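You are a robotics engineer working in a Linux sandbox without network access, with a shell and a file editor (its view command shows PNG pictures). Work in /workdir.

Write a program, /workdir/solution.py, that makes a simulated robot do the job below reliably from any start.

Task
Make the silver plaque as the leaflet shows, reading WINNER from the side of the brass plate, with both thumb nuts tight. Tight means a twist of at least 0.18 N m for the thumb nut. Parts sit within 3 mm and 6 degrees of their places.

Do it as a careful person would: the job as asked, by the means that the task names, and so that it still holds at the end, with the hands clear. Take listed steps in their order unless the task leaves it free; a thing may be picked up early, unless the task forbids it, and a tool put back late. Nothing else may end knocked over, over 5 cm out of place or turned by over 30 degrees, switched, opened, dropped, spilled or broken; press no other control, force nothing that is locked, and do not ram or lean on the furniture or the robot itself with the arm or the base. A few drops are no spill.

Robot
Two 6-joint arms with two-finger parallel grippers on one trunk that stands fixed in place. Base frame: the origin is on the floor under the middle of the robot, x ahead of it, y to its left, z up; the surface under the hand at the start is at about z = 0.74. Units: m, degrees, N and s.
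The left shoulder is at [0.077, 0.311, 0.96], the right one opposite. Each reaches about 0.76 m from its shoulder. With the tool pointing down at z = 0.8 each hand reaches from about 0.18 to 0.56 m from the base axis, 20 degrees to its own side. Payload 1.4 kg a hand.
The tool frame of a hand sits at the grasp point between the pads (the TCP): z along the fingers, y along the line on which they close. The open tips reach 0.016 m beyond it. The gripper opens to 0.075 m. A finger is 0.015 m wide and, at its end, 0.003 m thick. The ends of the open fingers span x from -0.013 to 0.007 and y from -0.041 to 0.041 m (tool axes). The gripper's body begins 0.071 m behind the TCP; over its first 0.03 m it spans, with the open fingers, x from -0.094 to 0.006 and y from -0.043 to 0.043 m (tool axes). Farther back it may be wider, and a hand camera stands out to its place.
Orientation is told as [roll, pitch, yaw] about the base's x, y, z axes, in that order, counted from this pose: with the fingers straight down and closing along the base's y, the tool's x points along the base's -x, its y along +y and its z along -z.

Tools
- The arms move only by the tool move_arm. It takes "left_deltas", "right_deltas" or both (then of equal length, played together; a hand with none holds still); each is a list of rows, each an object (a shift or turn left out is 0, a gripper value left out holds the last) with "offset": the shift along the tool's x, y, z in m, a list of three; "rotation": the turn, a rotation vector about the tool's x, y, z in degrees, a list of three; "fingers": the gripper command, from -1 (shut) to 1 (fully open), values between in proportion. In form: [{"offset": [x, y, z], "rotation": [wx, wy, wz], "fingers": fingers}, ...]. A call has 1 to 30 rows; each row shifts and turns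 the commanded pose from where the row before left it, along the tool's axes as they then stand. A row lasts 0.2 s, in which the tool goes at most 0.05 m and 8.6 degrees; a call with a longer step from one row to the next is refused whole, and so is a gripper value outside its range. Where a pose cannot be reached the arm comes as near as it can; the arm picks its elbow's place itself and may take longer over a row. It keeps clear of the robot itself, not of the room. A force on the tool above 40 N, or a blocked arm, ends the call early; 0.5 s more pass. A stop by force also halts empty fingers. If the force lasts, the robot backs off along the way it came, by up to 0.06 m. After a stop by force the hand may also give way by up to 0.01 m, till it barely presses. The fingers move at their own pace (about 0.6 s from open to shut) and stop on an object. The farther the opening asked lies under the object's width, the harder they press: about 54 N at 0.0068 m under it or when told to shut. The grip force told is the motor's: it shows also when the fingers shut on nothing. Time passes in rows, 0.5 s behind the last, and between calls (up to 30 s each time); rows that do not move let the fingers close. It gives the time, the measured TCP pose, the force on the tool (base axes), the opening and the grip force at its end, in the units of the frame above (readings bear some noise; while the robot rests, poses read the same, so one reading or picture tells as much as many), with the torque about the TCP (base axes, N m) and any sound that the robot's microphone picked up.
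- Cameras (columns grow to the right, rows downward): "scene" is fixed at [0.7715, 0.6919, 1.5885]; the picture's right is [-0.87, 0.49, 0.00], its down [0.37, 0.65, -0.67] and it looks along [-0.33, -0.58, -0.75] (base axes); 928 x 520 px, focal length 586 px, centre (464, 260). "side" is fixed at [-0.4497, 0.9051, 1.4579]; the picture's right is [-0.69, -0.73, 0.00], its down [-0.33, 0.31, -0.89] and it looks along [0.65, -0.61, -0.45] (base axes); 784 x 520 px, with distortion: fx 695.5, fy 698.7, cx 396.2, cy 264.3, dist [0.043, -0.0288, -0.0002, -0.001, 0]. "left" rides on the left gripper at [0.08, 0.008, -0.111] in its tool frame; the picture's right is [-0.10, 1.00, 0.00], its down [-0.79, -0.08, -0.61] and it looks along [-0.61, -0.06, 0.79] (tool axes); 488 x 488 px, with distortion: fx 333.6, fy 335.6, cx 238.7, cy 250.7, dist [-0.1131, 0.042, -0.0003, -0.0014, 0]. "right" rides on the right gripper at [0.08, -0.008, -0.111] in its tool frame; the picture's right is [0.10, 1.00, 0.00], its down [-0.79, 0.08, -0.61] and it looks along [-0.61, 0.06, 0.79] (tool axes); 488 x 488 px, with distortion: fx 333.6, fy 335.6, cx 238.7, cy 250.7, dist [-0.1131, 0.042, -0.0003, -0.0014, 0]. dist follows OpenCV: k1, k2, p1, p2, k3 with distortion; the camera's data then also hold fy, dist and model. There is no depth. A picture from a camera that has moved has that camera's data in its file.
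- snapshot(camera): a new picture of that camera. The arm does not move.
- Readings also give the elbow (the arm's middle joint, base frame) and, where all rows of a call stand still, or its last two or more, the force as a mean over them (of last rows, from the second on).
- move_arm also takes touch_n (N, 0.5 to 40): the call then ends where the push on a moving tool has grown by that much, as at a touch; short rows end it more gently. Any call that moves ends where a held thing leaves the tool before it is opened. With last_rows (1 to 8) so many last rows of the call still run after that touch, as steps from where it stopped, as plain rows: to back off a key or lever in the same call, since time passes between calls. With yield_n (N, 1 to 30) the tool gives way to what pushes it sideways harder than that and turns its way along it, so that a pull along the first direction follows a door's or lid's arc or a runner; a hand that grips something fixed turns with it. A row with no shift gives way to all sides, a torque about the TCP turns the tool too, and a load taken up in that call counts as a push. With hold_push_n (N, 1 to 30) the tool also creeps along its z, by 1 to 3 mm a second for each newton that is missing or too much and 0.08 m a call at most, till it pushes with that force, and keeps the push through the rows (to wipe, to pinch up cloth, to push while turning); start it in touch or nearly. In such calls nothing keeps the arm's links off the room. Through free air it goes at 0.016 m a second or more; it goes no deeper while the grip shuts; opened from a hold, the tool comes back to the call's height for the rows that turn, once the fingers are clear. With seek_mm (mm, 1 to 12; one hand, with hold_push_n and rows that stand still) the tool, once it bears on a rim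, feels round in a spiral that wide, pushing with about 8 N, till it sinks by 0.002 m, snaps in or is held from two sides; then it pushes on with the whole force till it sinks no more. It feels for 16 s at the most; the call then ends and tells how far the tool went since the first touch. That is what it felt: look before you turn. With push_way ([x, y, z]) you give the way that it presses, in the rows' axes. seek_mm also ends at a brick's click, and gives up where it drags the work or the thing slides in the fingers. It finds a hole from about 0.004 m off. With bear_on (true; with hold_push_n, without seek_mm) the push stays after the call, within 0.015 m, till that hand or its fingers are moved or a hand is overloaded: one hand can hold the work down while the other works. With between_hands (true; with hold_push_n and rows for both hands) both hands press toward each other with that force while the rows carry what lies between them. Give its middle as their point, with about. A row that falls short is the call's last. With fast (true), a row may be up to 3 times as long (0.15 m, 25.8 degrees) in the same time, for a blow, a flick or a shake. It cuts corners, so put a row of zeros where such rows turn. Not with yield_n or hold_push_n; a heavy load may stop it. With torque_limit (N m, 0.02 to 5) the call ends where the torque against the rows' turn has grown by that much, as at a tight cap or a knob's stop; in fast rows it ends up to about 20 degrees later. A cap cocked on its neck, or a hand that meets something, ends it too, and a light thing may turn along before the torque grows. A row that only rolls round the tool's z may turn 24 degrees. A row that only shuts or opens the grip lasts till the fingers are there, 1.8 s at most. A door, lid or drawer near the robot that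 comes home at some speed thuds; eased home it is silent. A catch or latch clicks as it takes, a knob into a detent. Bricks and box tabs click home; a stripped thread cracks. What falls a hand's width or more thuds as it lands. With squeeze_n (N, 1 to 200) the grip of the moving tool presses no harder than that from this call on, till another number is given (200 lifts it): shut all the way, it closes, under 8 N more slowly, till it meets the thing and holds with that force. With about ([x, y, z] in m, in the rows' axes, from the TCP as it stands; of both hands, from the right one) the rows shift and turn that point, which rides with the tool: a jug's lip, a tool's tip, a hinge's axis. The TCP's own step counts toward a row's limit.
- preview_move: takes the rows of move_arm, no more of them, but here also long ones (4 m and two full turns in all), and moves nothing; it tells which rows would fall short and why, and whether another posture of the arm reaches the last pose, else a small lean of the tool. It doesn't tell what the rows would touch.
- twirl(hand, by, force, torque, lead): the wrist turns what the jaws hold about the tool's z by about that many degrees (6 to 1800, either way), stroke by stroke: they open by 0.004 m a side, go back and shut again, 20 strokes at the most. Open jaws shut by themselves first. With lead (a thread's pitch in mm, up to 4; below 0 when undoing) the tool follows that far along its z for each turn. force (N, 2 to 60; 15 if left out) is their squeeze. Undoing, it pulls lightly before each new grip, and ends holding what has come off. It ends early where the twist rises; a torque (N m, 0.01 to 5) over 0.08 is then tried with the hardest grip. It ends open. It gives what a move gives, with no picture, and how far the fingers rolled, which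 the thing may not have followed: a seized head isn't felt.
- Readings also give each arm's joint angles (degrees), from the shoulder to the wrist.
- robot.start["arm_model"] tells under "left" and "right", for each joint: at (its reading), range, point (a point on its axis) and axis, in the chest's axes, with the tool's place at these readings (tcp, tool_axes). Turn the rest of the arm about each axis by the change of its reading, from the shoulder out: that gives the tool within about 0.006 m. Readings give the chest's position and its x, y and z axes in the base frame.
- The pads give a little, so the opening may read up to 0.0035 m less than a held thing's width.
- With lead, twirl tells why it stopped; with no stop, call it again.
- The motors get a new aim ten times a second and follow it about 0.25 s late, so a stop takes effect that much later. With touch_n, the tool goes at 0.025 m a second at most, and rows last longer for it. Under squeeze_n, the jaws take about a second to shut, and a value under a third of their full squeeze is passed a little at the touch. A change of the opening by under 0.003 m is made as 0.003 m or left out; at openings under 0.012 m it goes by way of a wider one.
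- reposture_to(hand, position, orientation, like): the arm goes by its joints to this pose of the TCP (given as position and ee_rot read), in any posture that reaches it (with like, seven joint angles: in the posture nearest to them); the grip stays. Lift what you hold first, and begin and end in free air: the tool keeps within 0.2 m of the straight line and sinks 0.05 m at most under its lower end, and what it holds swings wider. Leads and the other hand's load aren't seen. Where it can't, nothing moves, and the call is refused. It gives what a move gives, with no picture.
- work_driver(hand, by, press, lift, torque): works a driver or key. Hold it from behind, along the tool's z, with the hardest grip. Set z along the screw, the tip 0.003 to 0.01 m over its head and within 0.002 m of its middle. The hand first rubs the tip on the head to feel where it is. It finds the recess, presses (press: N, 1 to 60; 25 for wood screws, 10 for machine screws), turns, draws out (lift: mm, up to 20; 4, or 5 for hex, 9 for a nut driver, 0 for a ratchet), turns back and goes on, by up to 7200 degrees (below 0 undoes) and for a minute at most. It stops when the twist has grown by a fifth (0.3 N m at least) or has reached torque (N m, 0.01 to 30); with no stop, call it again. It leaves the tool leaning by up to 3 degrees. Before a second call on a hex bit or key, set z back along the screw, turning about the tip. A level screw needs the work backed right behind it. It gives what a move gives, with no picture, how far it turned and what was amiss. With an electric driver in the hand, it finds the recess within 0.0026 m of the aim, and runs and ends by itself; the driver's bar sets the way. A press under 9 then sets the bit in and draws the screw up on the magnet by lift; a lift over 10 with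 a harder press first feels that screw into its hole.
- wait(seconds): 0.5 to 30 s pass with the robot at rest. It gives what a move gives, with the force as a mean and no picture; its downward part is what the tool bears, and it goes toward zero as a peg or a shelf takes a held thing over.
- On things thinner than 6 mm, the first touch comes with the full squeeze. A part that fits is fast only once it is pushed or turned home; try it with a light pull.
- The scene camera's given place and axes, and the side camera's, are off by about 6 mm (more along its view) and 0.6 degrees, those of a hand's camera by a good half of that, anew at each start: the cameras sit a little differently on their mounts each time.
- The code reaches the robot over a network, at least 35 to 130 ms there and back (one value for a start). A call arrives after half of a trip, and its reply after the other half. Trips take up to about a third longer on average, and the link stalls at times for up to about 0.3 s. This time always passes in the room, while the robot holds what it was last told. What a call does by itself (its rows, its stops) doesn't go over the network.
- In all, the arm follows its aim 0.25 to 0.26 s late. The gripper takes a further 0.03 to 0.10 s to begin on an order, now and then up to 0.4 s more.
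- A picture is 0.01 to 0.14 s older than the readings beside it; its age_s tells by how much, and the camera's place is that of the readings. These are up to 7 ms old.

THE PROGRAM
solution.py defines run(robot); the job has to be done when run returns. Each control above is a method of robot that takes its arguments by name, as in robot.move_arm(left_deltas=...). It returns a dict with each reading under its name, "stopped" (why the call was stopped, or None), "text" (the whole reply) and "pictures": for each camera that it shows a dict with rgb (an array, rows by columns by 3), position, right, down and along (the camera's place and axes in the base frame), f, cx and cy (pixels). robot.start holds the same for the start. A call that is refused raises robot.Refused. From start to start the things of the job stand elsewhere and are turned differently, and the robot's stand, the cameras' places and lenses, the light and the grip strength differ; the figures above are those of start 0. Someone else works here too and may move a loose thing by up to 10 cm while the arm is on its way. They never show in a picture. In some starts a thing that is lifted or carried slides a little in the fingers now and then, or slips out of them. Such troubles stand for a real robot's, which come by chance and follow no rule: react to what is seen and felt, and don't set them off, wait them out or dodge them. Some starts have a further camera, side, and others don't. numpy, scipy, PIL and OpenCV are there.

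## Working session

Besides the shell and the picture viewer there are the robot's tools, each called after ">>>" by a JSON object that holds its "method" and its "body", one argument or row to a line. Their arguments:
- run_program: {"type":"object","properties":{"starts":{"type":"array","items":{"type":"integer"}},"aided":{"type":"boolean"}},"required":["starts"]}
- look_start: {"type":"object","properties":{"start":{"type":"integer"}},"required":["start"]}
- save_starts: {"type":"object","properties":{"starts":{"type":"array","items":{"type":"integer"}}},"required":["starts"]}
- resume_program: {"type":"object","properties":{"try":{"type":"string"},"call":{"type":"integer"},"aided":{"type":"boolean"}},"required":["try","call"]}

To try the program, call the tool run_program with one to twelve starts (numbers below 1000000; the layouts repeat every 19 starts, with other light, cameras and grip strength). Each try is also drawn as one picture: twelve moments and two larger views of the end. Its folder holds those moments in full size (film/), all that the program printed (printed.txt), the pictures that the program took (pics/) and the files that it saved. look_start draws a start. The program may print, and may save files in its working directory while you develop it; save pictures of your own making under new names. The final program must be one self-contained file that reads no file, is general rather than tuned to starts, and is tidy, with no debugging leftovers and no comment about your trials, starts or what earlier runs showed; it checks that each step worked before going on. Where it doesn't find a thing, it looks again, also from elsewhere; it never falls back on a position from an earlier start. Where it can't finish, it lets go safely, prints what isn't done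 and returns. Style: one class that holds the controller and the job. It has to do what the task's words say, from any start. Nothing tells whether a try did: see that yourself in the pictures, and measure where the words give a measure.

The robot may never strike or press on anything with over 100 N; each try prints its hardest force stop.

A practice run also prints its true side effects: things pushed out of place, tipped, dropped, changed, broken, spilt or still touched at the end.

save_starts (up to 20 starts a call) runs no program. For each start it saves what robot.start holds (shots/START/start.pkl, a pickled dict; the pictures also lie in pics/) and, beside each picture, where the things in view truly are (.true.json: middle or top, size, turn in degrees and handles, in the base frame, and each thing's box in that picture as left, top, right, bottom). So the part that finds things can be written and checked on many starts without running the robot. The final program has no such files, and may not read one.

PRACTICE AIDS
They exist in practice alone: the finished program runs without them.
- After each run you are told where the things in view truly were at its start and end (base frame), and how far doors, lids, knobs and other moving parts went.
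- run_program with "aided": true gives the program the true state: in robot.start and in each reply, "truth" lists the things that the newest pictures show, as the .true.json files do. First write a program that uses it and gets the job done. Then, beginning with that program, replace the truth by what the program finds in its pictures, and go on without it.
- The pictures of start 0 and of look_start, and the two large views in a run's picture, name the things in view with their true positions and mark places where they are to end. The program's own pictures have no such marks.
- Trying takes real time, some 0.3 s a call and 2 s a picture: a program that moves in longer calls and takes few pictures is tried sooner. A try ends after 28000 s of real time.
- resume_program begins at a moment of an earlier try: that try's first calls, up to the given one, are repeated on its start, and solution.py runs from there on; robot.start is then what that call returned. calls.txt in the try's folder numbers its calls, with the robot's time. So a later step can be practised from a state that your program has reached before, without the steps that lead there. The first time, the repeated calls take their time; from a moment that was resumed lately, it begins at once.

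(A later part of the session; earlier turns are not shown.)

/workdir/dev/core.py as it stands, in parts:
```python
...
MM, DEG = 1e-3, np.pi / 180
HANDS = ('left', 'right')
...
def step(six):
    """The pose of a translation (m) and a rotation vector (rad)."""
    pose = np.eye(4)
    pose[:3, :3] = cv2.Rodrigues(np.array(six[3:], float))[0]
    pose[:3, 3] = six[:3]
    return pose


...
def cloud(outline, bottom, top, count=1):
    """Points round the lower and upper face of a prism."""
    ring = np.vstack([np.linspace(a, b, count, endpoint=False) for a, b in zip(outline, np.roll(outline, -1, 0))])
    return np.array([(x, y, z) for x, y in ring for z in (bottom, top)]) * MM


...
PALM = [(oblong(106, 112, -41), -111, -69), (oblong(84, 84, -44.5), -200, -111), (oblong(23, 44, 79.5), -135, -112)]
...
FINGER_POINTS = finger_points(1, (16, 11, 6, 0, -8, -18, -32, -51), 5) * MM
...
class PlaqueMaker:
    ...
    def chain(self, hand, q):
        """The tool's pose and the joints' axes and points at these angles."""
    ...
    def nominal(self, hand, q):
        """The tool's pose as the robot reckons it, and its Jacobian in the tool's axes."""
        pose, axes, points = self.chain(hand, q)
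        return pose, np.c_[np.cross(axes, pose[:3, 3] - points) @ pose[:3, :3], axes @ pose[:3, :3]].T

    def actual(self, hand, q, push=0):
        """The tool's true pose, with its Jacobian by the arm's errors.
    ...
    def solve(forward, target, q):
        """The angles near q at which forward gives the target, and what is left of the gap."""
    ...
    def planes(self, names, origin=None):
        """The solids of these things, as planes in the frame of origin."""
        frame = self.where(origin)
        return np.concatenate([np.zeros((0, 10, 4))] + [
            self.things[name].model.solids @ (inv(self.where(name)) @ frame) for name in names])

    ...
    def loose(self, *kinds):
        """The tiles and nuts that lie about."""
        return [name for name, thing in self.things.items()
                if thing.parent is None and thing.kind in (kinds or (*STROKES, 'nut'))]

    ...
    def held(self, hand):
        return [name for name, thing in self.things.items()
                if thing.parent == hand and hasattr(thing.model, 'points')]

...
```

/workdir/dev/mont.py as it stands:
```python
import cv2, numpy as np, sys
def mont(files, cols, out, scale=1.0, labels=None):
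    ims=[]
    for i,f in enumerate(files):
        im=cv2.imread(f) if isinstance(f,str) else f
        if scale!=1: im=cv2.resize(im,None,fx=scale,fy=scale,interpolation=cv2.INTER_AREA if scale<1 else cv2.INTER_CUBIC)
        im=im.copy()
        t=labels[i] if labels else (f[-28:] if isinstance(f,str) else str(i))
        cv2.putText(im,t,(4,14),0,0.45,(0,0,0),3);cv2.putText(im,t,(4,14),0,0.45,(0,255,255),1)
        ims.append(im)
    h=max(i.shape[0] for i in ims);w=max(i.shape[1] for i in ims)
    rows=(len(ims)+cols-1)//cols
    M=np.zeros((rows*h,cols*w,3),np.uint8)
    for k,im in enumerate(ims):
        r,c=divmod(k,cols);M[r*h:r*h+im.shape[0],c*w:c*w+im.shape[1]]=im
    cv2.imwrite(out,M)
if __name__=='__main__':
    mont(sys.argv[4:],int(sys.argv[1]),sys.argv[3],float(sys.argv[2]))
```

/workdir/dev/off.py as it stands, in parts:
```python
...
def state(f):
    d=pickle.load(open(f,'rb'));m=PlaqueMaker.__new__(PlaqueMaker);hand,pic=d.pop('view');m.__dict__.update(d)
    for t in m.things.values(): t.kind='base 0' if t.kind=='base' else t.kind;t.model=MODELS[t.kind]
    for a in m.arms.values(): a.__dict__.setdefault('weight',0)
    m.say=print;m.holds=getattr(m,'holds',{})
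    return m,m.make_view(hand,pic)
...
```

```bash
cd /workdir; cat src/g_hold.py
```

```text
    # --------------------------------------------------------------- planning

    def reach_costs(self, tools):
        """How awkward the tool's poses are for each hand."""
        costs = np.full((2, *tools.shape[:-2]), np.inf)
        downward = tools[..., 2, 2] < -0.55
        for k, hand in enumerate(HANDS):
            costs[k, downward] = self.postures(hand, tools[downward])[1]
        return costs

    def crowding(self, tools, ignore):
        """A quick, lenient cost of the tool's poses for what lies under the hand or blocks its camera's view."""
        cell = 5 * MM
        grid = np.mgrid[0:200, -160:160] * cell
        heights = self.relief(grid.reshape(2, -1).T, [name for name in self.things if name not in ignore])
        heights = cv2.erode(heights.reshape(grid.shape[1:]), np.ones((3, 3)))

        def depth(points):
            x, y, z = np.moveaxis(carry(tools, points), -1, 0)
            rows, columns = np.clip(np.int32(x / cell + 0.5), 0, 199), np.clip(np.int32(y / cell + 160.5), 0, 319)
            return (heights[rows, columns] - z).max(-1) / MM

        return np.where(depth(HAND_CORNERS) > 3.5, np.inf, 8 * (depth(SIGHT_LINE) > 0))

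    def room(self, hand, tool, width, ignore):
        """The cost of a grasp for what stands near it, and the opening that suits it."""
        if not np.isfinite(self.postures(hand, np.array([shift(z=HOVER) @ tool, tool @ shift(z=-HOVER)]))[1]).all():
            return np.inf, OPEN
        options = []
        for side in (8.5, 6, 4, 2.5):
            clear = self.clearance(hand, [shift(z=3) @ tool], width + 2 * side, ignore, load=False)[0]
            options.append((5 * np.exp(-min(clear, side) / 2) - 0.01 * side if clear > 0.5 else np.inf,
                            width + 2 * side))
            if clear > side:
                break
        return min(options)

    def plan(self, name, goals, spots=(), choices=None, hands=HANDS):
        """The first move of a cheap way to bring a thing to one of the goals, or None.

        The thing may be set down at spots on the way, to be taken anew or by the other hand.
        Only the grasps along the cheapest way are checked closely, again and again.
        """
        choices = choices or self.things[name].model.grasps
        ignore = [name] + [other for other, thing in self.things.items()
                           if self.root(other) or (thing.parent, thing.kind) == (name, 'nut')]
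        poses = np.array([self.where(name), *goals, *spots])
        tools, ends = poses[:, None] @ choices.poses, slice(1, 1 + len(goals))
        costs = self.reach_costs(tools) + choices.costs / 2
        costs[[hand not in hands for hand in HANDS]] = np.inf
        costs[:, ends, ~choices.fitting] = np.inf
        within = np.isfinite(costs).any(0)
        costs[:, within] += self.crowding(tools[within], ignore)
        useful = np.flatnonzero(np.isfinite(costs).any((0, 1)))
        costs, openings = np.float32(np.concatenate(costs[..., useful], 1)), {}
        for count in range(2000 * bool(len(useful))):
            way, total = cheapest_way(costs, ends)
            if not way:
                break
            for place, column in set(way) - set(openings):
                hand, k = HANDS[column // len(useful)], useful[column % len(useful)]
                cost, openings[place, column] = self.room(hand, tools[place, k], choices.widths[k], ignore)
                costs[place, column] += cost
            if sum(costs[case] for case in way) + REGRASP * (len(way) / 2 - 1) < total + 0.01 + count / 60:
                place, column = way[1]
                k = useful[column % len(useful)]
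                return SimpleNamespace(hand=HANDS[column // len(useful)], grasp=choices.poses[k], cost=total,
                                       width=choices.widths[k], place=place - 1, final=place < ends.stop,
                                       opening=openings[way[0]], release=openings[way[1]])
        return None

    def free_spots(self, name):
        """Poses on the bench in which a small part could be set down."""
        shape = self.things[name].model
        grid = np.array([(x, y, 10, 1 / MM) for x in range(-338, 339, 26) for y in range(-80, 201, 25)]) * MM
        others = [other for other in self.things if other not in (name, 'mat') and not self.root(other)]
        planes = self.planes(others, 'bench')
        room = np.min([(planes @ (grid + [0, 0, z * MM, 0]).T).max(1).min(0) for z in (0, 15)], 0)
        turns = [turn('z', yaw) @ rest for rest in shape.rests for yaw in range(0, 360, 45)]
        turns = [shift(z=-carry(pose, shape.points)[:, 2].min() / MM) @ pose for pose in turns]
        return np.array([shift(x / MM, y / MM) @ pose for x, y, _, _ in grid[room > 0.03] for pose in turns])

    # --------------------------------------------------------------- handling

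    def gripping(self, hand, width):
        """Whether the fingers press on something of about that width."""
        return abs(self.arms[hand].opening - width + 1) < 3.5 and self.state[f'{hand}_finger_force'] > 5

    def grip(self, name, moves, squeeze):
        """Shuts the hands on a thing; False if it is no longer there or is not caught."""
        def tools(back):
            return {move.hand: self.where(name) @ move.grasp @ shift(z=-back) for move in moves}

        openings = {move.hand: move.opening for move in moves}
        self.park(*[hand for hand in HANDS if hand not in openings])
        for hand in openings:
            self.anchor(hand, self.arms[hand].aim)
        self.travel(tools(HOVER), openings)
        for _ in range(3):
            if not any([self.look(hand).get(name) for hand in openings]) or name not in self.things:
                return False
            if all(np.linalg.norm(gap(self.where(hand), pose)[:2]) < 5 * MM for hand, pose in tools(HOVER).items()):
                break
            self.glide(tools(HOVER))
        if self.glide(tools(0)) and self.settle(tools(0), 1.5):
            self.fingers(dict.fromkeys(openings, 0), squeeze_n=squeeze)
            if all(self.gripping(move.hand, move.width) for move in moves):
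                return True
        self.let_go(openings)
        self.loosen(name, spread([2, 2, 0.2], [0.3, 0.3, 2]))
        return False

    def let_go(self, openings):
        """Takes the strain off the hands, opens them and draws them back along their fingers."""
        for hand in openings:
            self.arms[hand].weight, self.arms[hand].trim = 0, np.zeros(2)
        self.play({hand: [self.arms[hand].q] for hand in openings})
        self.fingers(openings, squeeze_n=200)
        self.glide({hand: self.where(hand) @ shift(z=-HOVER) for hand in openings}, 8)

    def caught(self, name, move):
        """The tool's pose on a thing that the fingers have centred and squared between them."""
        x, _, z = gap(move.grasp, self.relative(name, move.hand)[0])[:3] / MM
        return move.grasp @ shift(x, 0, z)

    def take(self, name, move):
        """Picks a thing up; from then on it rides on the hand."""
        if not self.grip(name, [move], self.things[name].model.squeeze):
            return False
        arm, thing = self.arms[move.hand], self.things[name]
        thing.origin = self.where(name)
        self.attach(name, move.hand, spread([0.7, 0.5, 0.5], [0.7, 1, 0.7]), inv(self.caught(name, move)))
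        arm.weight, arm.width, arm.release = thing.model.weight, move.width, move.opening
        return self.bring(name, shift(z=HOVER) @ self.where(name))

    def holder(self, name, pose):
        """The hand that holds a thing, with the tool's pose that gives the thing this pose."""
        thing = self.things[name]
        return {thing.parent: pose @ inv(thing.local)}

    def bring(self, name, pose, pace=6, **options):
        """Moves a held thing straight to a pose; False if the arm was stopped or the thing has left it."""
        hand = self.things[name].parent
        return self.glide(self.holder(name, pose), pace, **options) and self.gripping(hand, self.arms[hand].width)

    def convey(self, name, pose):
        """Takes a held thing round all obstacles to hover over a pose; False if it does not arrive in the hand."""
        hand = self.things[name].parent
        return self.travel(self.holder(name, shift(z=HOVER) @ pose)) and self.gripping(hand, self.arms[hand].width)

    def leave(self, name, parent, opening, sigma):
        """Lets go of a held thing where it is."""
        hand = self.things[name].parent
        self.attach(name, parent, sigma)
        self.let_go({hand: opening})
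        return self.look(hand).get(name)
```

```bash
cd /workdir; cat src/h_job.py
```

```text
    # ------------------------------------------------- the base and the strips

    def take_up(self, name, goal, handles):
        """Grips a long thing near both ends, so that it can be brought to a pose on the bench."""
        moves = [self.plan(name, [self.where('bench') @ goal], (), handles[-self.arms[hand].side], [hand])
                 for hand in HANDS]
        if None in moves or not self.grip(name, moves, 50):
            return False
        self.burden, self.things[name].origin = name, self.things[name].local
        for move in moves:
            arm = self.arms[move.hand]
            arm.weight, arm.width, arm.release = self.things[name].model.weight / 2, move.width, move.release
            self.holds[move.hand] = self.relative(name, move.hand)[0] if name == 'base' else self.caught(name, move)
        return True

    def bearers(self, pose):
        """The tools' poses that give the thing in both hands this pose on the bench."""
        return {hand: self.where('bench') @ pose @ hold for hand, hold in self.holds.items()}

    def reckon(self, name):
        """Places the thing that both hands hold by where they are; False if one has lost it."""
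        marks = np.eye(3) * 20 * MM
        own = np.vstack([carry(hold, marks) for hold in self.holds.values()])
        seen = np.vstack([carry(self.relative('bench', hand)[0], marks) for hand in self.holds])
        pose = np.eye(4)
        pose[:3, :3] = Rotation.align_vectors(seen - seen.mean(0), own - own.mean(0))[0].as_matrix()
        pose[:3, 3] = seen.mean(0) - pose[:3, :3] @ own.mean(0)
        self.attach(name, 'bench', spread(1, [1.5, 0.3, 0.3]), pose)
        return all(self.gripping(hand, self.arms[hand].width) for hand in self.holds)

    def bear(self, name, pose, pace=6, **options):
        """Moves a thing with both hands to a pose on the bench."""
        done = self.glide(self.bearers(pose), pace, **options)
        return self.reckon(name) and done

    def heave(self, name, pose):
        """Bears a thing through the air, changing the weight that the hands allow for until it is truly there."""
        for _ in range(5):
            if not self.bear(name, pose):
                return False
            sags = {hand: (tool - self.where(hand))[2, 3] / MM for hand, tool in self.bearers(pose).items()}
            if max(map(abs, sags.values())) < 3.5:
                return True
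            for hand, sag in sags.items():
                self.arms[hand].weight = np.clip(self.arms[hand].weight + 0.17 * sag, 0, 9)
        return max(sags.values()) < 6

    def ferry(self, name, goal, height):
        """Lifts the thing that both hands hold to that height, and carries it to above the goal."""
        start, end = level(self.things[name].local, height), level(goal, height)
        return all(self.heave(name, start @ step(gap(start, end) * share))
                   for share in ((0, 0.5, 1) if name == 'base' else (0, 1)))

    def turn_back(self, name):
        """After a mishap, takes a strip back while a hand still has it, or lowers the base where it is."""
        thing = self.things[name]
        empty = [hand for hand in HANDS if not self.gripping(hand, self.arms[hand].width)]
        self.say('TURN BACK', name, empty)
        for hand in empty:
            self.arms[hand].weight = 0
            self.fingers({hand: self.arms[hand].release})
        if name == 'base':
            way = [level(thing.local, 30)]
        else:
            way = [level(thing.local, 72), level(thing.origin, 72), thing.origin] * (len(empty) < 2)
        for pose in way:
            self.bear(name, pose)

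    def set_down(self, name):
        """Lowers the thing that both hands hold till it rests, and lets go; tells whether it is then seen."""
        load = np.mean([arm.weight for arm in self.arms.values()])
        self.glide({hand: self.where(hand) for hand in HANDS}, press=np.array([0.4, 0.9]) * load + 0.3)
        self.reckon(name)
        self.loosen(name, spread([1, 1, 1.5], [0.5, 0.3, 0.3]))
        self.holds = {}
        self.let_go({hand: self.arms[hand].release for hand in HANDS})
        return all([self.look(hand).get(name) for hand in HANDS]) or self.relocate(name)

    def move_to(self, name, goal, height):
        """One try at carrying a long thing, at that height, to a pose on the bench."""
        nuts = self.fitted('nut') if name == 'base' else []
        if not self.take_up(name, goal, NUT_HANDLES if nuts else self.things[name].model.handles):
            self.relocate(name)
            return False
        for hand, hold in self.holds.items() if nuts else ():
            stud = shift(-self.arms[hand].side * STUD)
            self.holds[hand] = stud @ turn('z', -2) @ inv(stud) @ hold
        if not (self.ferry(name, goal, height) and self.bear(name, shift(z=1.5) @ goal, 4)):
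            self.turn_back(name)
        seen = self.set_down(name)
        self.say('moved', name, gap(goal, self.things[name].local) / spread(1, 1))
        if not seen or (np.abs(gap(goal, self.things[name].local)) > spread([12, 9, 6], 4)).any():
            return False
        self.lay_flat(name, goal[2, 3] / MM)
        return True

    def berth(self):
        """The base's place on the rest: as far from the strips as both hands can still fit them."""
        for far in range(FAR, FAR - 13, -4):
            poses = self.where('bench') @ np.array([shift(0, far, z) for z in (34, 72)])
            costs = [self.reach_costs(poses[:, None] @ MODELS['backing'].handles[end].poses)[k].sum(0)
                     for k, end in enumerate(ENDS)]
            if all(np.isfinite(cost).any() for cost in costs):
                break
        return shift(0, far, 34)

    def holes(self, name):
        """Where a strip's holes are from the feet of their studs (mm), left and right."""
        ends = np.array([(-STUD, 0, 0), (STUD, 0, 0)])
        return carry(self.relative('base', name)[0], ends * MM) / MM - ends

    def over_studs(self, holes):
        """The pose on the bench of a strip whose holes are there."""
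        holes = np.broadcast_to(holes, (2, 3))
        _, swing, slope = (holes[1] - holes[0]) / (2 * STUD) / DEG
        return self.things['base'].local @ shift(*holes.mean(0)) @ turn('z', swing) @ turn('y', -slope)

    def watch(self, name):
        """Looks at a held thing, which may have slid in the fingers and nudged the base; False if it is not seen."""
        self.loosen(name, spread(0.3, [0.15, 0.4, 0.15]))
        self.loosen('base', spread([0.4, 0.4, 0], [0, 0, 0.1]))
        seen = any([self.look(hand).get(name) for hand in self.holds or [self.root(name)]])
        self.holds = {hand: self.relative(name, hand)[0] for hand in self.holds}
        seen or self.say('unseen in hand', name)
        return seen

    def thread(self, name, height):
        """Tries a held strip on the studs until both holes have dropped on, and lowers it."""
        for count in range(16):
            if not self.watch(name):
                return False
            holes = self.holes(name)
            self.say('holes', holes.ravel())
            low, off = holes[:, 2] < 23, np.linalg.norm(holes[:, :2], axis=1) > 10
            on = low & ~off
            if on.all():
                return self.bear(name, self.over_studs([0, 0, height + 1]), 4)
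            if (low & off).any():
                holes[~on, 2] = 36
                self.bear(name, self.over_studs(holes))
            aims = np.c_[self.random.normal(0, min(count / 3, 2.5), (2, 2)) * ~on[:, None], [19, 19]]
            done = self.sink(self.bearers(self.over_studs(aims)), dict(zip(HANDS, 15 * ~on)))
            if not (self.reckon(name) and done):
                return False
        return False

    def fit_strip(self, name):
        """One try at putting a strip over the studs; once there, it counts as a part of the base."""
        count = STRIPS.index(name)
        base = self.things['base']
        goal = base.local @ shift(z=count * STRIP)

        def seated():
            return (np.abs(self.holes(name) - [0, 0, count * STRIP]) < [7, 7, 6]).all()

        if not seated():
            if not self.take_up(name, goal, self.things[name].model.handles):
                self.relocate(name)
                return False
            if not (self.ferry(name, goal, base.local[2, 3] / MM + 38) and self.thread(name, count * STRIP)):
                self.turn_back(name)
            seen = self.set_down(name)
            self.say('seated', self.holes(name).ravel())
            if not (seen and seated()):
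                return False
        self.forget(name)
        base.kind = f'base {count + 1}'
        base.model = MODELS[base.kind]
        return True

    # ----------------------------------------------------- the nuts and tiles

    def fitted(self, *kinds):
        return [name for name, thing in self.things.items() if thing.parent == 'base' and thing.kind in kinds]

    def occupant(self, x):
        """The part that is fitted at that place along the base, if any."""
        return next((name for name in self.fitted('nut', *STROKES) if abs(self.things[name].local[0, 3] / MM - x) < 15),
                    None)

    def fetch(self, name, goals):
        """Brings a small part to hover over one of the goals on the base; gives the last move, or None."""
        for _ in range(8):
            self.square_up(name)
            move = self.plan(name, self.where('base') @ goals)
            if move is None or move.cost > REGRASP + 2:
                spots = self.free_spots(name)
                move = self.plan(name, self.where('base') @ goals, self.where('bench') @ spots)
            self.say('fetch', name, self.middle(name) / MM, 'tilt %.0f' % tilt_of(self.where(name)), move and (move.hand, bool(move.final), round(float(move.cost), 1), move.opening))
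            if move is None or not self.take(name, move):
                return None
            parent, move.goal = ('base', goals[move.place]) if move.final else ('bench', spots[move.place - len(goals)])
            if not self.convey(name, self.where(parent) @ move.goal):
                return None
            self.watch(name)
            if move.final:
                return move
            if not (self.bring(name, self.where('bench') @ shift(z=0.5) @ move.goal, 4, press=0.5)
                    and self.leave(name, None, move.release, spread([2, 2, 0.7], [2, 2, 4])) is not False):
                return None
        return None

    def square_up(self, name):
        """A nut looks alike all round: turns its frame so that its y lies level, and keeps it out of the table."""
        thing = self.things[name]
        if thing.kind == 'nut':
            up, sunk = thing.local[2, :3], TABLE - carry(thing.local, thing.model.points)[:, 2].min()
            self.attach(name, None, spread(2, 3),
                        shift(z=max(sunk, 0) / MM) @ thing.local @ turn('z', np.arctan2(-up[1], -up[0]) / DEG))

    def recover(self, name):
        """After a failed try, puts the part back if it is still held, forgets it, and looks for it afresh."""
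        hand, thing = self.root(name), self.things[name]
        self.say('RECOVER', name, hand, hand and self.arms[hand].opening)
        if hand and self.arms[hand].opening > 12:
            self.arms[hand].width = self.arms[hand].opening
            if self.bring(name, shift(z=HOVER) @ self.where(name)) and self.convey(name, thing.origin):
                self.bring(name, shift(z=0.5) @ thing.origin, 4, press=0.5)
        place = np.r_[self.middle(name)[:2], TABLE + 0.025]
        self.forget(name)
        if hand:
            self.let_go({hand: self.arms[hand].release})
        others = len(self.loose(thing.kind))
        for facing in (UP, *SLANTS):
            if len(self.loose(thing.kind)) <= others:
                self.inspect(place, 0.22, facing=facing)

    def fit_part(self, kind, x, fit):
        """One try at finding a part and fitting it at that place along the base."""
        if not self.occupant(x):
            name = self.find(kind, (self.where('base') @ shift(x))[:3, 3])
            if name and not fit(name, x):
                self.recover(name)
        return bool(self.occupant(x))

    def fit_nut(self, hand, x):
        """One try at having a tight nut on the stud at x."""
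        return self.fit_part('nut', x, self.place_nut) and self.screw(self.occupant(x), hand)

    def place_nut(self, name, x):
        """Sets a nut on the stud at x, where it drops to the start of the thread."""
        move = self.fetch(name, np.array([shift(x, 0, 2 * STRIP) @ turn('z', yaw) for yaw in range(0, 360, 30)]))
        for _ in range(16 * bool(move)):
            if not (self.sink(self.holder(name, self.where('base') @ shift(z=5) @ move.goal), {move.hand: 13})
                    and self.gripping(move.hand, move.width)):
                return False
            self.watch(name)
            miss = gap(move.goal, self.relative('base', name)[0])[:3] / MM
            self.say('nut', miss)
            if miss[2] < 10.3 and np.hypot(*miss[:2]) < 3:
                self.attach(name, 'base', spread([0.3, 0.3, 1], [0.5, 0.5, 0]), shift(z=miss[2]) @ move.goal)
                self.let_go({move.hand: 46})
                return True
            if miss[2] < 10.3:
                self.bring(name, shift(z=18 - miss[2]) @ self.where(name))
        return False

    def stroke(self, name, hand):
        """The longest clockwise sweep round a nut that the arm can make, from flats to flats, as poses on the nut."""
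        poses = np.array([shift(z=NUT_GRIP - 1) @ grip_pose(-yaw, 0) for yaw in np.arange(0, 720, 7.5)])
        costs = self.postures(hand, self.where(name) @ poses[::4])[1]
        best = max(np.split(np.arange(len(costs)), np.flatnonzero(costs > 1.9)), key=len)[1:9]
        return poses[4 * best[0]:4 * best[-1] + 1]

    def see_nut(self, name, hand):
        """Looks at a nut on its stud, by which the base may have been dragged a little."""
        self.loosen('base', spread([2, 2, 0], [0, 0, 0.6]))
        self.loosen(name, spread([0.05, 0.05, 0.7], [0.2, 0.2, 0]))
        return self.look(hand).get(name) and tilt_of(self.things[name].local) < 12

    def screw(self, name, hand):
        """Runs a nut down its stud in strokes and tightens it; forgets the nut if it is not there."""
        poses = self.stroke(name, hand)
        self.park(HANDS[hand == 'left'])
        self.anchor(hand, self.arms[hand].aim)
        self.travel({hand: shift(z=HOVER) @ self.where(name) @ poses[0]}, {hand: 52})
        if not (self.see_nut(name, hand) or self.see_nut(name, hand)):
            self.relocate('base')
            if not self.confirm(name):
                self.recover(name)
            return False
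        self.glide({hand: self.where(name) @ poses[0]})
        free, tight = True, False
        for _ in range(28):
            height = self.things[name].local[2, 3] / MM - 2 * STRIP
            self.settle({hand: self.where(name) @ poses[0]}, 2)
            tight = not free and height < 3 and self.tighten(name, hand)
            if tight:
                break
            self.fingers({hand: 0}, squeeze_n=30)
            nut = self.where(name)
            free = self.sweep({hand: nut @ poses[self.nearest(hand, nut @ poses) + 1:]}, press=1, torque_limit=0.2)
            here = self.nearest(hand, nut @ poses)
            arm = self.arms[hand]; note = ((arm.aim - arm.q)[5] / DEG, self.state[f'{hand}_torque'][2] * 10, *gap(nut @ poses[here], self.where(hand))[:3] / MM, arm.opening)
            self.fingers({hand: 52}, squeeze_n=200)
            self.sweep({hand: nut @ poses[np.linspace(here, 0, 2 + here // 3).round().astype(int)[1:]]}, fast=True)
            seen = self.see_nut(name, hand) or self.see_nut(name, hand)
            self.say('stroke', here, len(poses), np.array(note), seen, 'nut', gap(np.eye(4), self.things[name].local)[:3] / MM, 'base', (gap(np.eye(4), self.things['base'].local) / spread(1, 1))[[0, 1, 5]])
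            if not seen:
                break
            free = free and self.things[name].local[2, 3] / MM - 2 * STRIP < height - 0.15
        self.let_go({hand: 52})
        return tight

    def nearest(self, hand, poses):
        """Which of the poses is turned most like the tool."""
        return np.argmin([np.linalg.norm(gap(self.where(hand), pose)[3:]) for pose in poses])

    def tighten(self, name, hand):
        """Twists a nut on in small steps with the hardest grip; True once it resists enough."""
        self.anchor(hand, self.arms[hand].aim)
        self.fingers({hand: 0}, squeeze_n=200)
        nut, hold, angle, twists = self.where(name), self.relative(name, hand)[0], 0, [0]
        while twists[-1] < TWIST and angle < 80:
            angle += 1.5 if twists[-1] > 0.15 else 3
            if not (self.gripping(hand, 27) and self.sweep({hand: [nut @ turn('z', -angle) @ hold]}, press=1)):
                break
            twists.append(self.state[f'{hand}_torque'][2])
            arm = self.arms[hand]; self.say('   twist %.2f' % twists[-1], 'wind %.1f turned %.1f' % ((arm.q - arm.aim)[5] / DEG, gap(nut @ hold, self.where(hand))[5] / DEG), self.state[f'{hand}_contact_force'], round(arm.opening, 1), self.state[f'{hand}_finger_force'])
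        return max(twists) > 0.8 * TWIST

    def place_tile(self, name, x):
        """Dips a tile's lowest corner into the window at x, slides it into the window's corner, and rights it there."""
        yaws = (0, 180) if self.things[name].kind in ('I', 'N', 'star') else (0,)
        move = self.fetch(name, np.array([shift(x, 0, STRIP) @ turn('z', yaw) for yaw in yaws]))
        if move is None:
            return False
        hand, side = move.hand, -self.arms[move.hand].side

        def dipped(inset, height, lean=7):
            pose = shift(x + side * (13 - inset), inset - 15, 2 * STRIP + height) @ turn('y', side * lean) \
                @ turn('x', lean) @ shift(-13 * side, 15) @ turn('z', yaws[move.place])
            return self.holder(name, self.where('base') @ pose)

        def miss():
            return gap(move.goal, self.relative('base', name)[0]) / spread(1, 1)

        for _ in range(10):
            if not (self.land(dipped(3.5, -4), {hand: 11})
                    and self.sweep({hand: [dipped(*row[:3])[hand] for row in SLIDE]}, press=SLIDE[:, 3])
                    and self.gripping(hand, move.width)):
                return False
            self.watch(name)
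            self.say('tile', miss())
            if miss()[2] < 4.5 and np.abs(miss()[:2]).max() < 4:
                break
            self.bring(name, shift(z=6) @ self.where(name))
        else:
            return False
        seen = self.leave(name, 'base', move.release, spread([0.7, 0.7, 2], [3, 3, 1])) or self.confirm(name)
        self.say('tile in', seen, miss())
        if seen and (np.abs(miss()) < [2.5, 2.5, 2.5, 4.5, 4.5, 4.5]).all():
            self.attach(name, 'base', spread([0.3, 0.3, 0.2], [0.3, 0.3, 0.7]), move.goal)
        else:
            self.attach(name, None, spread(1, 2))
        return seen

    # ---------------------------------------------------------------- the job

    def review(self):
        """Looks the plaque over, and gives up the tiles that are not seen in their windows; True if all are."""
        unseen = set(self.fitted(*STROKES))
        for x in (-70, 70, 0, -110, 110):
            if any(abs(self.things[name].local[0, 3] / MM - x) < 80 for name in unseen):
                view = self.inspect((self.where('base') @ shift(x, 0, 25))[:3, 3], 0.2)
                unseen -= {name for name in unseen if view and view.sights.get(name)
                           and abs(self.things[name].local[2, 3] / MM - STRIP) < 2.5}
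        self.say('review', unseen)
        for name in unseen:
            self.recover(name)
        return not unseen

    def steps(self):
        """The job as (what it does, one try at it), in the leaflet's order."""
        tiles = [(f'fitting {kind} in window {window + 1}',
                  partial(self.fit_part, kind, (window - 3.5) * PITCH, self.place_tile))
                 for window, kind in TILES.items()]
        return [
            ('finding the work', self.calibrate),
            ('finding the small parts', self.survey),
            ('moving the backing aside',
             lambda: self.move_to('backing', self.things['window'].local @ shift(0, -4, STRIP), 36)),
            ('lifting the base onto the rest', lambda: self.move_to('base', self.berth(), 50)),
            *((f'fitting the {name} strip', partial(self.fit_strip, name)) for name in STRIPS),
            ('bringing the base forward', partial(self.move_to, 'base', shift(0, NEAR, 34), 50)),
            *((f'tightening the {hand} nut', partial(self.fit_nut, hand, end * STUD))
              for end, hand in zip(ENDS, HANDS)),
            *tiles,
            ('checking the tiles', lambda: all(action() for _, action in tiles) and self.review()),
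            ('putting the plaque back in its place', partial(self.move_to, 'base', shift(0, HOME, 24), 50)),
            ('seeing all tiles in their windows', lambda: self.review() and len(self.fitted(*STROKES)) == len(TILES))]

    def empty_hands(self):
        """Puts down whatever is still held."""
        if self.holds:
            self.turn_back(self.burden)
            self.set_down(self.burden)
        for hand in HANDS:
            for name in self.held(hand):
                self.recover(name)
            if self.state[f'{hand}_finger_force'] > 5:
                self.let_go({hand: 52})

    def attempt(self, action):
        """Runs one try at a step; a fault in it counts as a failed try, and leaves the hands empty."""
        try:
            return action()
        except Exception as fault:
            print(f'A try broke off: {fault!r}')
            self.say('RECOVER fault', __import__('traceback').format_exc())
            with suppress(Exception):
                self.empty_hands()
            return False

    def make(self):
        """Does the job, clears the hands, and tells what is left undone.

        Up to the nuts, each step needs the one before it; the later ones are tried in any case.
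        """
        undone = []
        for title, action in self.steps():
            blocked = undone and len(self.fitted('nut')) < 2
            if blocked or not any(self.attempt(action) for _ in range(TRIES)):
                undone.append(title)
            self.check(title + ' NOT' * (title in undone))
        self.attempt(lambda: self.park(*HANDS))
        print('Not done: ' + '; '.join(undone) if undone else 'The plaque is finished.')


def run(robot):
    PlaqueMaker(robot).make()
```

```bash
cd /workdir; cat dev/h.py; cat dev/off.py; cat dev/ed.py; cat dev/zoom.py
```

```text
"""dev harness: logging, watchdog, checkpoints"""
import re,sys,os,pickle,time,faulthandler,traceback
sys.path.insert(0,'/workdir/dev')
from core import *
np.set_printoptions(precision=1,suppress=True,linewidth=190)
class Spy:
    def __init__(s,robot): s.r=robot; s.start=robot.start; s.Refused=robot.Refused; s.n=0; s.log=[]; s.truth={}; s.m=None
    def __getattr__(s,name):
        def f(**kw):
            s.n+=1;r=getattr(s.r,name)(**kw)
            for t in r.get('truth') or []: s.truth[t['name']+str(np.round(t.get('centre',[0]),1))]=t
            s.last_truth=r.get('truth')
            s.log.append(dict(n=s.n,kind=name,kw=kw,r={k:v for k,v in r.items() if k not in('pictures',)},aim={h:a.aim.copy() for h,a in s.m.arms.items()}))
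            if r.get('stopped'): ('torque grew' in r['stopped'] or print(s.n,name,'STOPPED',r['stopped'][:90]),s.m.say('STOPPED',r['stopped']))
            for l in r['text'].split('\n'):
                if re.search('sound|heard|crack|thud|click',l): s.m.say('SOUND',l);print(s.n,'SOUND',l[:90])
            return r
        return f
class Dev(PlaqueMaker):
    def __init__(s,robot,limit=1500,resume=None):
        faulthandler.dump_traceback_later(limit,exit=True,file=open('watchdog.txt','w'))
        s.t0=time.time();spy=Spy(robot);spy.m=s;os.makedirs('dbg',exist_ok=True)
        if resume:
            d=pickle.load(open(resume,'rb'));spy.n=d.pop('calls');s.__dict__.update(d);s.robot=spy;s.t0=time.time()
            for t in s.things.values(): t.model=MODELS[t.kind]
            for n,t in s.things.items():
                if len(t.model.edges) and t.kind!='jaws' and t.parent!='base': s.loosen(n,spread([1.5,1.5,.2],[.1,.05,.3]))
            for a in s.arms.values(): a.__dict__.setdefault('weight',0);a.__dict__.setdefault('centre',np.zeros(3))
        else: super().__init__(spy)
    def say(s,*a):
        with open('say.txt','a') as f: print(f'[{s.robot.n} t={s.state["time"]:.0f} r={time.time()-s.t0:.0f}]',*a,file=f)
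        if str(a[0]).split()[0] in('RECOVER','TURN','END','LEFT','relocate'): print(f'[{s.robot.n} t={s.state["time"]:.0f} r={time.time()-s.t0:.0f}]',*a,flush=True)
    def dump(s):
        d={k:v for k,v in s.__dict__.items() if k not in('robot','last','marks','things')};d['calls']=s.robot.n
        d['things']={n:SimpleNamespace(**{k:v for k,v in t.__dict__.items() if k!='model'}) for n,t in s.things.items()}
        return d
    def check(s,tag): pickle.dump(s.dump(),open(f'ck_{s.robot.n}.pkl','wb'));s.say('CHECKPOINT',tag)
    def snapshot(s,hand):
        v=super().snapshot(hand);v.n=s.robot.n
        d=s.dump();d['cov']=np.float64(d['cov']);d['view']=(hand,dict(rgb=v.rgb.astype(np.uint8),f=v.lens[0,0],fy=v.lens[1,1],cx=v.lens[0,2],cy=v.lens[1,2],dist=v.dist))
        d['state']={k:x for k,x in d['state'].items() if k!='pictures'}
        pickle.dump(d,open(f'dbg/{v.n:04d}.pkl','wb'))
        return v
    def track(s,view,name,doubt=None):
        ok=super().track(view,name,doubt)
        if hasattr(view,'n') and s.last is not None: view.__dict__.setdefault('marks',{})[name]=(ok,s.last)
        return ok
    def study(s,view,*a,**k):
        out=super().study(view,*a,**k);s.paint(view);return out
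    def paint(s,view):
        im=view.rgb.astype(np.uint8)[...,::-1].copy()
        for n,(ok,r) in getattr(view,'marks',{}).items():
            for u,e,f in zip(r.targets,r.misses,r.found):
                x,y=np.clip(np.round(u).astype(int),0,486);im[y:y+2,x:x+2]=(0,255,0) if f and abs(e)<1 and ok else (255,0,255)
            if 'jaws' not in n: cv2.putText(im,f'{n} {r.share:.2f}/{r.strain:.0f}',tuple(np.clip(np.round(r.targets.mean(0)).astype(int)+[-25,-14],10,440).tolist()),0,.38,(0,255,255) if ok else (0,0,255),1)
        cv2.imwrite(f'dbg/{view.n:04d}.jpg',im)
    def sweep(s,ways,*a,**k):
        ok=super().sweep(ways,*a,**k);targets={h:w[-1] for h,w in ways.items()}
        if getattr(s,'loud',0):
            for h,T in targets.items():
                W=s.where(h);g=gap(T,W);s.say('glide',h[0],'err',(W[:3,3]-T[:3,3])/MM,g[3:]/DEG,'F',s.state[h+'_contact_force'],'w',round(s.arms[h].opening,1),s.state[h+'_finger_force'],'wt %.1f'%s.arms[h].weight)
        return ok
    def settle(s,T,tol):
        n=s.robot.n;e=super().settle(T,tol);open('settle.txt','a').write(f'{s.robot.n} {s.robot.n-n} {[gap(s.where(h),T[h])[:3]/MM for h in T]}\n');return e
    def finish(s):
        pickle.dump(s.robot.log,open('log.pkl','wb'));s.say('END')
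    def report(s):
        for n,t in s.things.items():
            if hasattr(t.model,'middle'):
                T=s.where(n);print('  ',n,t.parent,s.middle(n)/MM,'yaw %.0f tilt %.0f'%(np.degrees(np.arctan2(T[1,0],T[0,0])),tilt_of(T)))

def measure(m):
    """dev only: bring the plaque back onto the rest and measure the twist at which each nut comes loose"""
    if len(m.fitted('nut'))<2 or not m.move_to('base',shift(0,NEAR,34),50): return
    for end,hand in zip(ENDS,HANDS):
        name=m.occupant(end*STUD);poses=m.stroke(name,hand);pose=poses[16];arm=m.arms[hand]
        m.park(HANDS[hand=='left']);m.anchor(hand,arm.aim)
        m.travel({hand:shift(z=HOVER)@m.where(name)@pose},{hand:52});m.see_nut(name,hand)
        m.glide({hand:m.where(name)@pose});m.settle({hand:m.where(name)@pose},1.5)
        m.fingers({hand:0},squeeze_n=200);m.anchor(hand,arm.q)
        nut,hold=m.where(name),m.relative(name,hand)[0];out=[]
        for k in range(1,41):
            m.sweep({hand:[nut@turn('z',1.5*k)@hold]},press=1)
            out.append('%d/%.1f'%(-100*m.state[f'{hand}_torque'][2],arm.opening-25))
        m.say('MEASURE',hand,' '.join(out))
        m.let_go({hand:52})
"""offline replay helpers"""
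import sys,pickle,time,json,glob; sys.path.insert(0,'/workdir/dev')
from core import *
from mont import mont
np.set_printoptions(precision=2,suppress=True,linewidth=190)
def loadpic(f):
    p=json.load(open(f[:-4]+'.json'));p['rgb']=cv2.imread(f)[:,:,::-1].copy();return p
def frames(run):
    L=pickle.load(open(f'/workdir/runs/{run}/log.pkl','rb'));out=[]
    files=[f for f in sorted(glob.glob(f'/workdir/runs/{run}/pics/*.png')) if '/000_' not in f]
    S=[l for l in L if l['kind']=='snapshot']
    for l,f in zip(S,files):
        h=l['kw']['camera']
        if h in HANDS: out.append((h,l['state'],l['cmd'][h],l.get('pic') or loadpic(f)))
    return out
def setstate(m,h,state,cmd):
    m.state=state;T=np.eye(4);T[:3,3]=cmd[0];T[:3,:3]=cmd[1]
    m.arms[h].aim=m.solve(lambda a:m.nominal(h,a),T,m.read_joints(h))[0];m.take_readings(h);m.fade_slack(h)
def draw(im,r,col=(0,255,0),k=1):
    if r is None: return
    for u,e,f in zip(r.targets,r.misses,r.found): cv2.circle(im,tuple(np.round((u+.5)*k-.5).astype(int)),1,col if f and abs(e)<1 else (255,0,255),-1)
def bench(m,xb,yc):
    m.add('bench','camera',None,shift((xb-.157)*1e3,yc*1e3,749)@turn('z',-90),spread([3,3,.1],[.02,.02,.3]))
    for n,y,z,s in(('rest',0,0,1),('mat',0,0,1),('leaflet',0,0,1),('window',-45,12,1),('backing',43,12,1),('base',172,24,1)):
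        m.add(n,'base 0' if n=='base' else n,'bench',shift(0,y,z),spread([2,2,.2],[.1,.03,.5]))
def state(f):
    d=pickle.load(open(f,'rb'));m=PlaqueMaker.__new__(PlaqueMaker);hand,pic=d.pop('view');m.__dict__.update(d)
    for t in m.things.values(): t.kind='base 0' if t.kind=='base' else t.kind;t.model=MODELS[t.kind]
    for a in m.arms.values(): a.__dict__.setdefault('weight',0)
    m.say=print;m.holds=getattr(m,'holds',{})
    return m,m.make_view(hand,pic)
def ck(f):
    d=pickle.load(open(f,'rb'));m=PlaqueMaker.__new__(PlaqueMaker);m.__dict__.update(d)
    for t in m.things.values(): t.model=MODELS[t.kind]
    m.say=print
    return m
def sub(p,*pairs):
    s=open(p).read()
    for a,b in pairs:
        assert a in s,(p,a)
        s=s.replace(a,b)
    open(p,'w').write(s)
def between(p,a,b,new):
    s=open(p).read();i=s.index(a);j=s.index(b,i+1) if b else len(s)
    open(p,'w').write(s[:i]+new+s[j:])
"""zoom.py RUN frame x0 y0 x1 y1 names... : predicted edges before the look (cyan) and fitted (green)"""
import sys;sys.path.insert(0,'/workdir/dev')
from off import *
def zoom(run,n,box,names,k=4):
    m,v=state(f'/workdir/runs/{run}/dbg/{n:04d}.pkl');x0,y0,x1,y1=box
    im=cv2.resize(np.uint8(np.clip(v.rgb[y0:y1,x0:x1,::-1]*1.3,0,255)),None,fx=k,fy=k,interpolation=cv2.INTER_CUBIC)
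    def dots(name,col):
        P=m.relative(v.camera,name)[0];e=m.visible(v,m.things[name].model,P,m.blockers(v,name))
        for u in m.trace(v,e,P)[1]: cv2.circle(im,tuple(np.round((u-[x0,y0]+.5)*k-.5).astype(int).tolist()),2,col,-1)
    for a in names: dots(a,(255,255,0))
    print(n,m.study(v,False))
    for a in names: dots(a,(0,255,0))
    return im
if __name__=='__main__':
    run=sys.argv[1];ims=[zoom(run,int(n),eval(sys.argv[3]),sys.argv[4:],3) for n in sys.argv[2].split(',')]
    cv2.imwrite('/workdir/tmp/m.png',np.hstack(ims))
```

```bash
cd /workdir; grep -v "land\|twist\|stroke\|search" runs/027_start122/say.txt | cut -c1-170 | head -90
```

```text
[168 t=241 r=7] fetch nut 6 [695.7 377.3 754.3] tilt 65 ('left', False, 14.7, np.float64(32.0))
[180 t=265 r=24] STOPPED stopped in row 3 (left hand): the held thing left the tool; the commanded pose is now the measured one
[181 t=268 r=25] RECOVER nut 6 left 0.0
[186 t=273 r=36] fetch nut 14 [710.1 373.6 754.2] tilt 65 ('left', False, 15.6, np.float64(32.0))
[204 t=310 r=68] fetch nut 14 [440.7 354.8 762.6] tilt 90 ('left', False, 5.6, np.float64(44.0))
[218 t=337 r=93] fetch nut 14 [445.3 317.6 763.6] tilt 1 ('left', True, 0.1, np.float64(44.0))
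[231 t=362 r=118] nut [-0.1 -0.7  7.7]
[234 t=365 r=122] CHECKPOINT nut True
[234 t=365 r=122] fetch E 5 [766.3 248.8 758.9] tilt 1 ('left', False, 18.2, np.float64(56.5))
[248 t=392 r=146] fetch E 5 [447.7 316.9 759.4] tilt 0 ('left', True, 5.2, np.float64(47.0))
[263 t=420 r=171] unseen in hand E 5
[267 t=427 r=187] unseen in hand E 5
[267 t=427 r=187] tile [ 2.  -1.   9.4 -0.4 -0.4  0. ]
[272 t=435 r=205] unseen in hand E 5
[272 t=435 r=205] tile [-0.3  1.6  9.3  0.4 -0.2  0.6]
[277 t=443 r=225] unseen in hand E 5
[277 t=443 r=225] tile [-0.4  1.7  9.3  0.2  0.1  0.4]
[282 t=451 r=243] unseen in hand E 5
[282 t=451 r=243] tile [ 1.1  0.3  9.4 -0.5 -0.6  0.1]
[287 t=459 r=263] unseen in hand E 5
[287 t=459 r=263] tile [-1.2 -0.9  6.8 -0.3 -0.4  0.2]
[292 t=468 r=284] tile [ 0.5 -0.1  4.8  0.1  0.4 -0.5]
[297 t=476 r=302] unseen in hand E 5
[297 t=476 r=302] tile [ 0.6  2.   7.6 -0.2 -0.3  0.3]
[302 t=483 r=321] unseen in hand E 5
[302 t=483 r=321] tile [ 1.8  0.6  4.6 -0.2 -1.2  0.6]
[307 t=491 r=339] tile [ 1.9  1.9  7.2  0.7 -1.4  0.4]
[312 t=499 r=355] unseen in hand E 5
[312 t=499 r=355] tile [ 2.   2.   7.4 -0.  -0.4  0.4]
[313 t=500 r=357] RECOVER E 5 left 29.0
[322 t=519 r=378] fetch E 15 [443.4 314.7 759.5] tilt 0 ('left', True, 5.2, np.float64(47.0))
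[337 t=546 r=412] tile [ 2.9 -1.1  0.1 -0.6  0.5 -0.3]
[341 t=549 r=421] tile in True [ 1.4 -0.3 -1.2 -0.8 -0.  -0.3]
[341 t=549 r=421] CHECKPOINT E True
[341 t=549 r=422] fetch R 3 [568.6 309.3 759.4] tilt 0 ('left', False, 13.8, np.float64(43.0))
[344 t=555 r=427] RECOVER R 3 None None
[488 t=894 r=676] CHECKPOINT R False
[488 t=894 r=676] fetch star 13 [ 735.4 -262.1  758.7] tilt 1 ('right', False, 20.7, np.float64(43.0))
[505 t=925 r=704] fetch star 13 [ 525.6 -281.2  758.8] tilt 0 ('right', False, 11.4, np.float64(43.0))
[518 t=948 r=725] fetch star 13 [584.6   2.6 760. ] tilt 1 ('left', True, 5.4, np.float64(47.0))
[531 t=975 r=754] unseen in hand star 13
[531 t=975 r=754] tile [-1.5  0.4  2.9  0.7  0.5 -0. ]
[535 t=978 r=762] tile in True [-0.7 -0.6 -0.5  0.5  0.9 -0. ]
[535 t=978 r=762] CHECKPOINT star True
[535 t=978 r=762] fetch star 9 [ 533.3 -342.8  758.9] tilt 1 ('right', True, 1.9, np.float64(47.0))
[548 t=1007 r=794] tile [-0.4  2.   6.5  0.2 -0.2 -0.1]
[553 t=1015 r=808] tile [-0.5  2.   6.3  0.6 -0.1  0.2]
[558 t=1023 r=822] tile [-0.7  2.   6.2  0.4 -0.1  0.1]
[563 t=1031 r=837] tile [-0.5 -0.9  4.1 -0.3 -0.3  0.2]
[567 t=1035 r=844] tile in True [-2.5 -0.3  2.1  0.1  9.8 -0.1]
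[567 t=1035 r=844] fetch star 9 [ 495.2 -117.1  803.2] tilt 10 ('right', True, 2.2, np.float64(47.0))
[583 t=1055 r=876] tile [-1.1 -0.7 -1.  -0.3  1.8 -0. ]
[587 t=1059 r=882] tile in True [-2.8 -0.3  1.1  0.3  9.7 -0.2]
[587 t=1059 r=882] fetch star 9 [ 495.2 -117.2  802.2] tilt 10 ('right', True, 2.7, np.float64(47.0))
[602 t=1090 r=916] tile [ 1.   0.6 -0.7  0.8 -1.  -0. ]
[606 t=1093 r=921] tile in True [ 1.1  0.1 -0.2  0.1 -1.4 -0.2]
[606 t=1093 r=921] CHECKPOINT star True
[606 t=1093 r=921] END
```

```bash
cd /workdir; cat > tmp/t48.py <<'E'
"""min distance of palm/finger/load points to each loose part at the end of every call (from joint readings) and interpolated along rows"""
import sys;sys.path.insert(0,'/workdir/dev')
from off import *
run=glob.glob(f'/workdir/runs/{sys.argv[1]}*')[0];a,b=int(sys.argv[2]),int(sys.argv[3]);kind=sys.argv[4]
L=pickle.load(open(run+'/log.pkl','rb'));fr=sorted(int(f[-8:-4]) for f in glob.glob(run+'/dbg/*.pkl'))
cur=None;prev=None
for l in L:
    if a<=l['n']<=b:
        f=min(fr,key=lambda x:abs(x-l['n']))
        if f!=cur: m,v=state(f'{run}/dbg/{f:04d}.pkl');cur=f
        names=m.loose(kind)
        for h in HANDS:
            if h+'_deltas' not in l['kw'] or not names: continue
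            arm=m.arms[h];P=m.chain(h,prev['aim'][h])[0];q=prev['aim'][h];out=[]
            for row in l['kw'][h+'_deltas']:
                P=P@step(np.r_[row['offset'],np.array(row['rotation'])*DEG]);q=m.solve(lambda x:m.nominal(h,x),P,q)[0]
                T=m.actual(h,q)[0];op=l['r'][h+'_gripper_width']
                fi=FINGER_POINTS+[0,op/2,0];pl=m.planes(names)@T
                d=[((pl[...,:3]@p.T+pl[...,3:]).max(1)).min()/MM for p in(np.vstack([fi,fi*[1,-1,1]]),*[cloud(*p,8) for p in PALM])]
                out.append(d)
            out=np.array(out)
            if out.min()<45: print(l['n'],h,len(out),'finger,palm,wrist,cam',out.min(0).round(),out.argmin(0),'held',m.held(h))
    prev=l
E
timeout 300 python tmp/t48.py 027 170 350 R
```

```text
171 left 22 finger,palm,wrist,cam [ 24.  22.  64. 118.] [21 21 21 21] held []
173 left 3 finger,palm,wrist,cam [ 40.  35.  79. 135.] [2 2 2 2] held []
175 left 2 finger,palm,wrist,cam [ 27.  22.  67. 121.] [0 0 0 0] held []
177 left 7 finger,palm,wrist,cam [ 27.  12.  44. 110.] [1 6 6 4] held []
178 left 1 finger,palm,wrist,cam [ 36.  12.  44. 113.] [0 0 0 0] held []
179 left 7 finger,palm,wrist,cam [ 36.  33.  70. 122.] [0 0 0 0] held []
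188 left 28 finger,palm,wrist,cam [38. 39. 80. 47.] [16 27 27 22] held []
190 left 7 finger,palm,wrist,cam [53. 39. 54. 45.] [0 0 6 3] held []
191 left 2 finger,palm,wrist,cam [64. 42. 54. 50.] [0 1 1 1] held []
192 left 1 finger,palm,wrist,cam [66. 41. 54. 47.] [0 0 0 0] held []
193 left 1 finger,palm,wrist,cam [64. 41. 53. 43.] [0 0 0 0] held []
194 left 1 finger,palm,wrist,cam [60. 41. 53. 42.] [0 0 0 0] held []
195 left 1 finger,palm,wrist,cam [59. 41. 52. 41.] [0 0 0 0] held ['nut 14']
196 left 1 finger,palm,wrist,cam [60. 41. 52. 41.] [0 0 0 0] held ['nut 14']
198 left 28 finger,palm,wrist,cam [ 45.  86. 132. 102.] [16  1  1  0] held ['nut 14']
236 left 27 finger,palm,wrist,cam [86. 60. 72.  6.] [26 26 26 26] held []
238 left 7 finger,palm,wrist,cam [91. 54. 66.  3.] [0 1 1 2] held []
239 left 1 finger,palm,wrist,cam [115.  65.  78.  13.] [0 0 0 0] held []
240 left 7 finger,palm,wrist,cam [113.  66.  78.  15.] [0 0 0 0] held []
253 left 6 finger,palm,wrist,cam [ 44.  52.  89. 135.] [5 5 5 5] held []
254 left 1 finger,palm,wrist,cam [ 43.  53.  90. 133.] [0 0 0 0] held []
255 left 2 finger,palm,wrist,cam [ 43.  63. 106. 132.] [1 0 0 1] held []
256 left 2 finger,palm,wrist,cam [ 44.  53.  90. 135.] [1 1 1 1] held []
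257 left 1 finger,palm,wrist,cam [ 43.  53.  90. 133.] [0 0 0 0] held []
258 left 1 finger,palm,wrist,cam [ 44.  54.  91. 132.] [0 0 0 0] held ['E 5']
343 left 20 finger,palm,wrist,cam [ 10.  76. 119. 125.] [19 19 19 18] held []
345 left 14 finger,palm,wrist,cam [ 37. 100. 147. 123.] [2 4 4 2] held []
```

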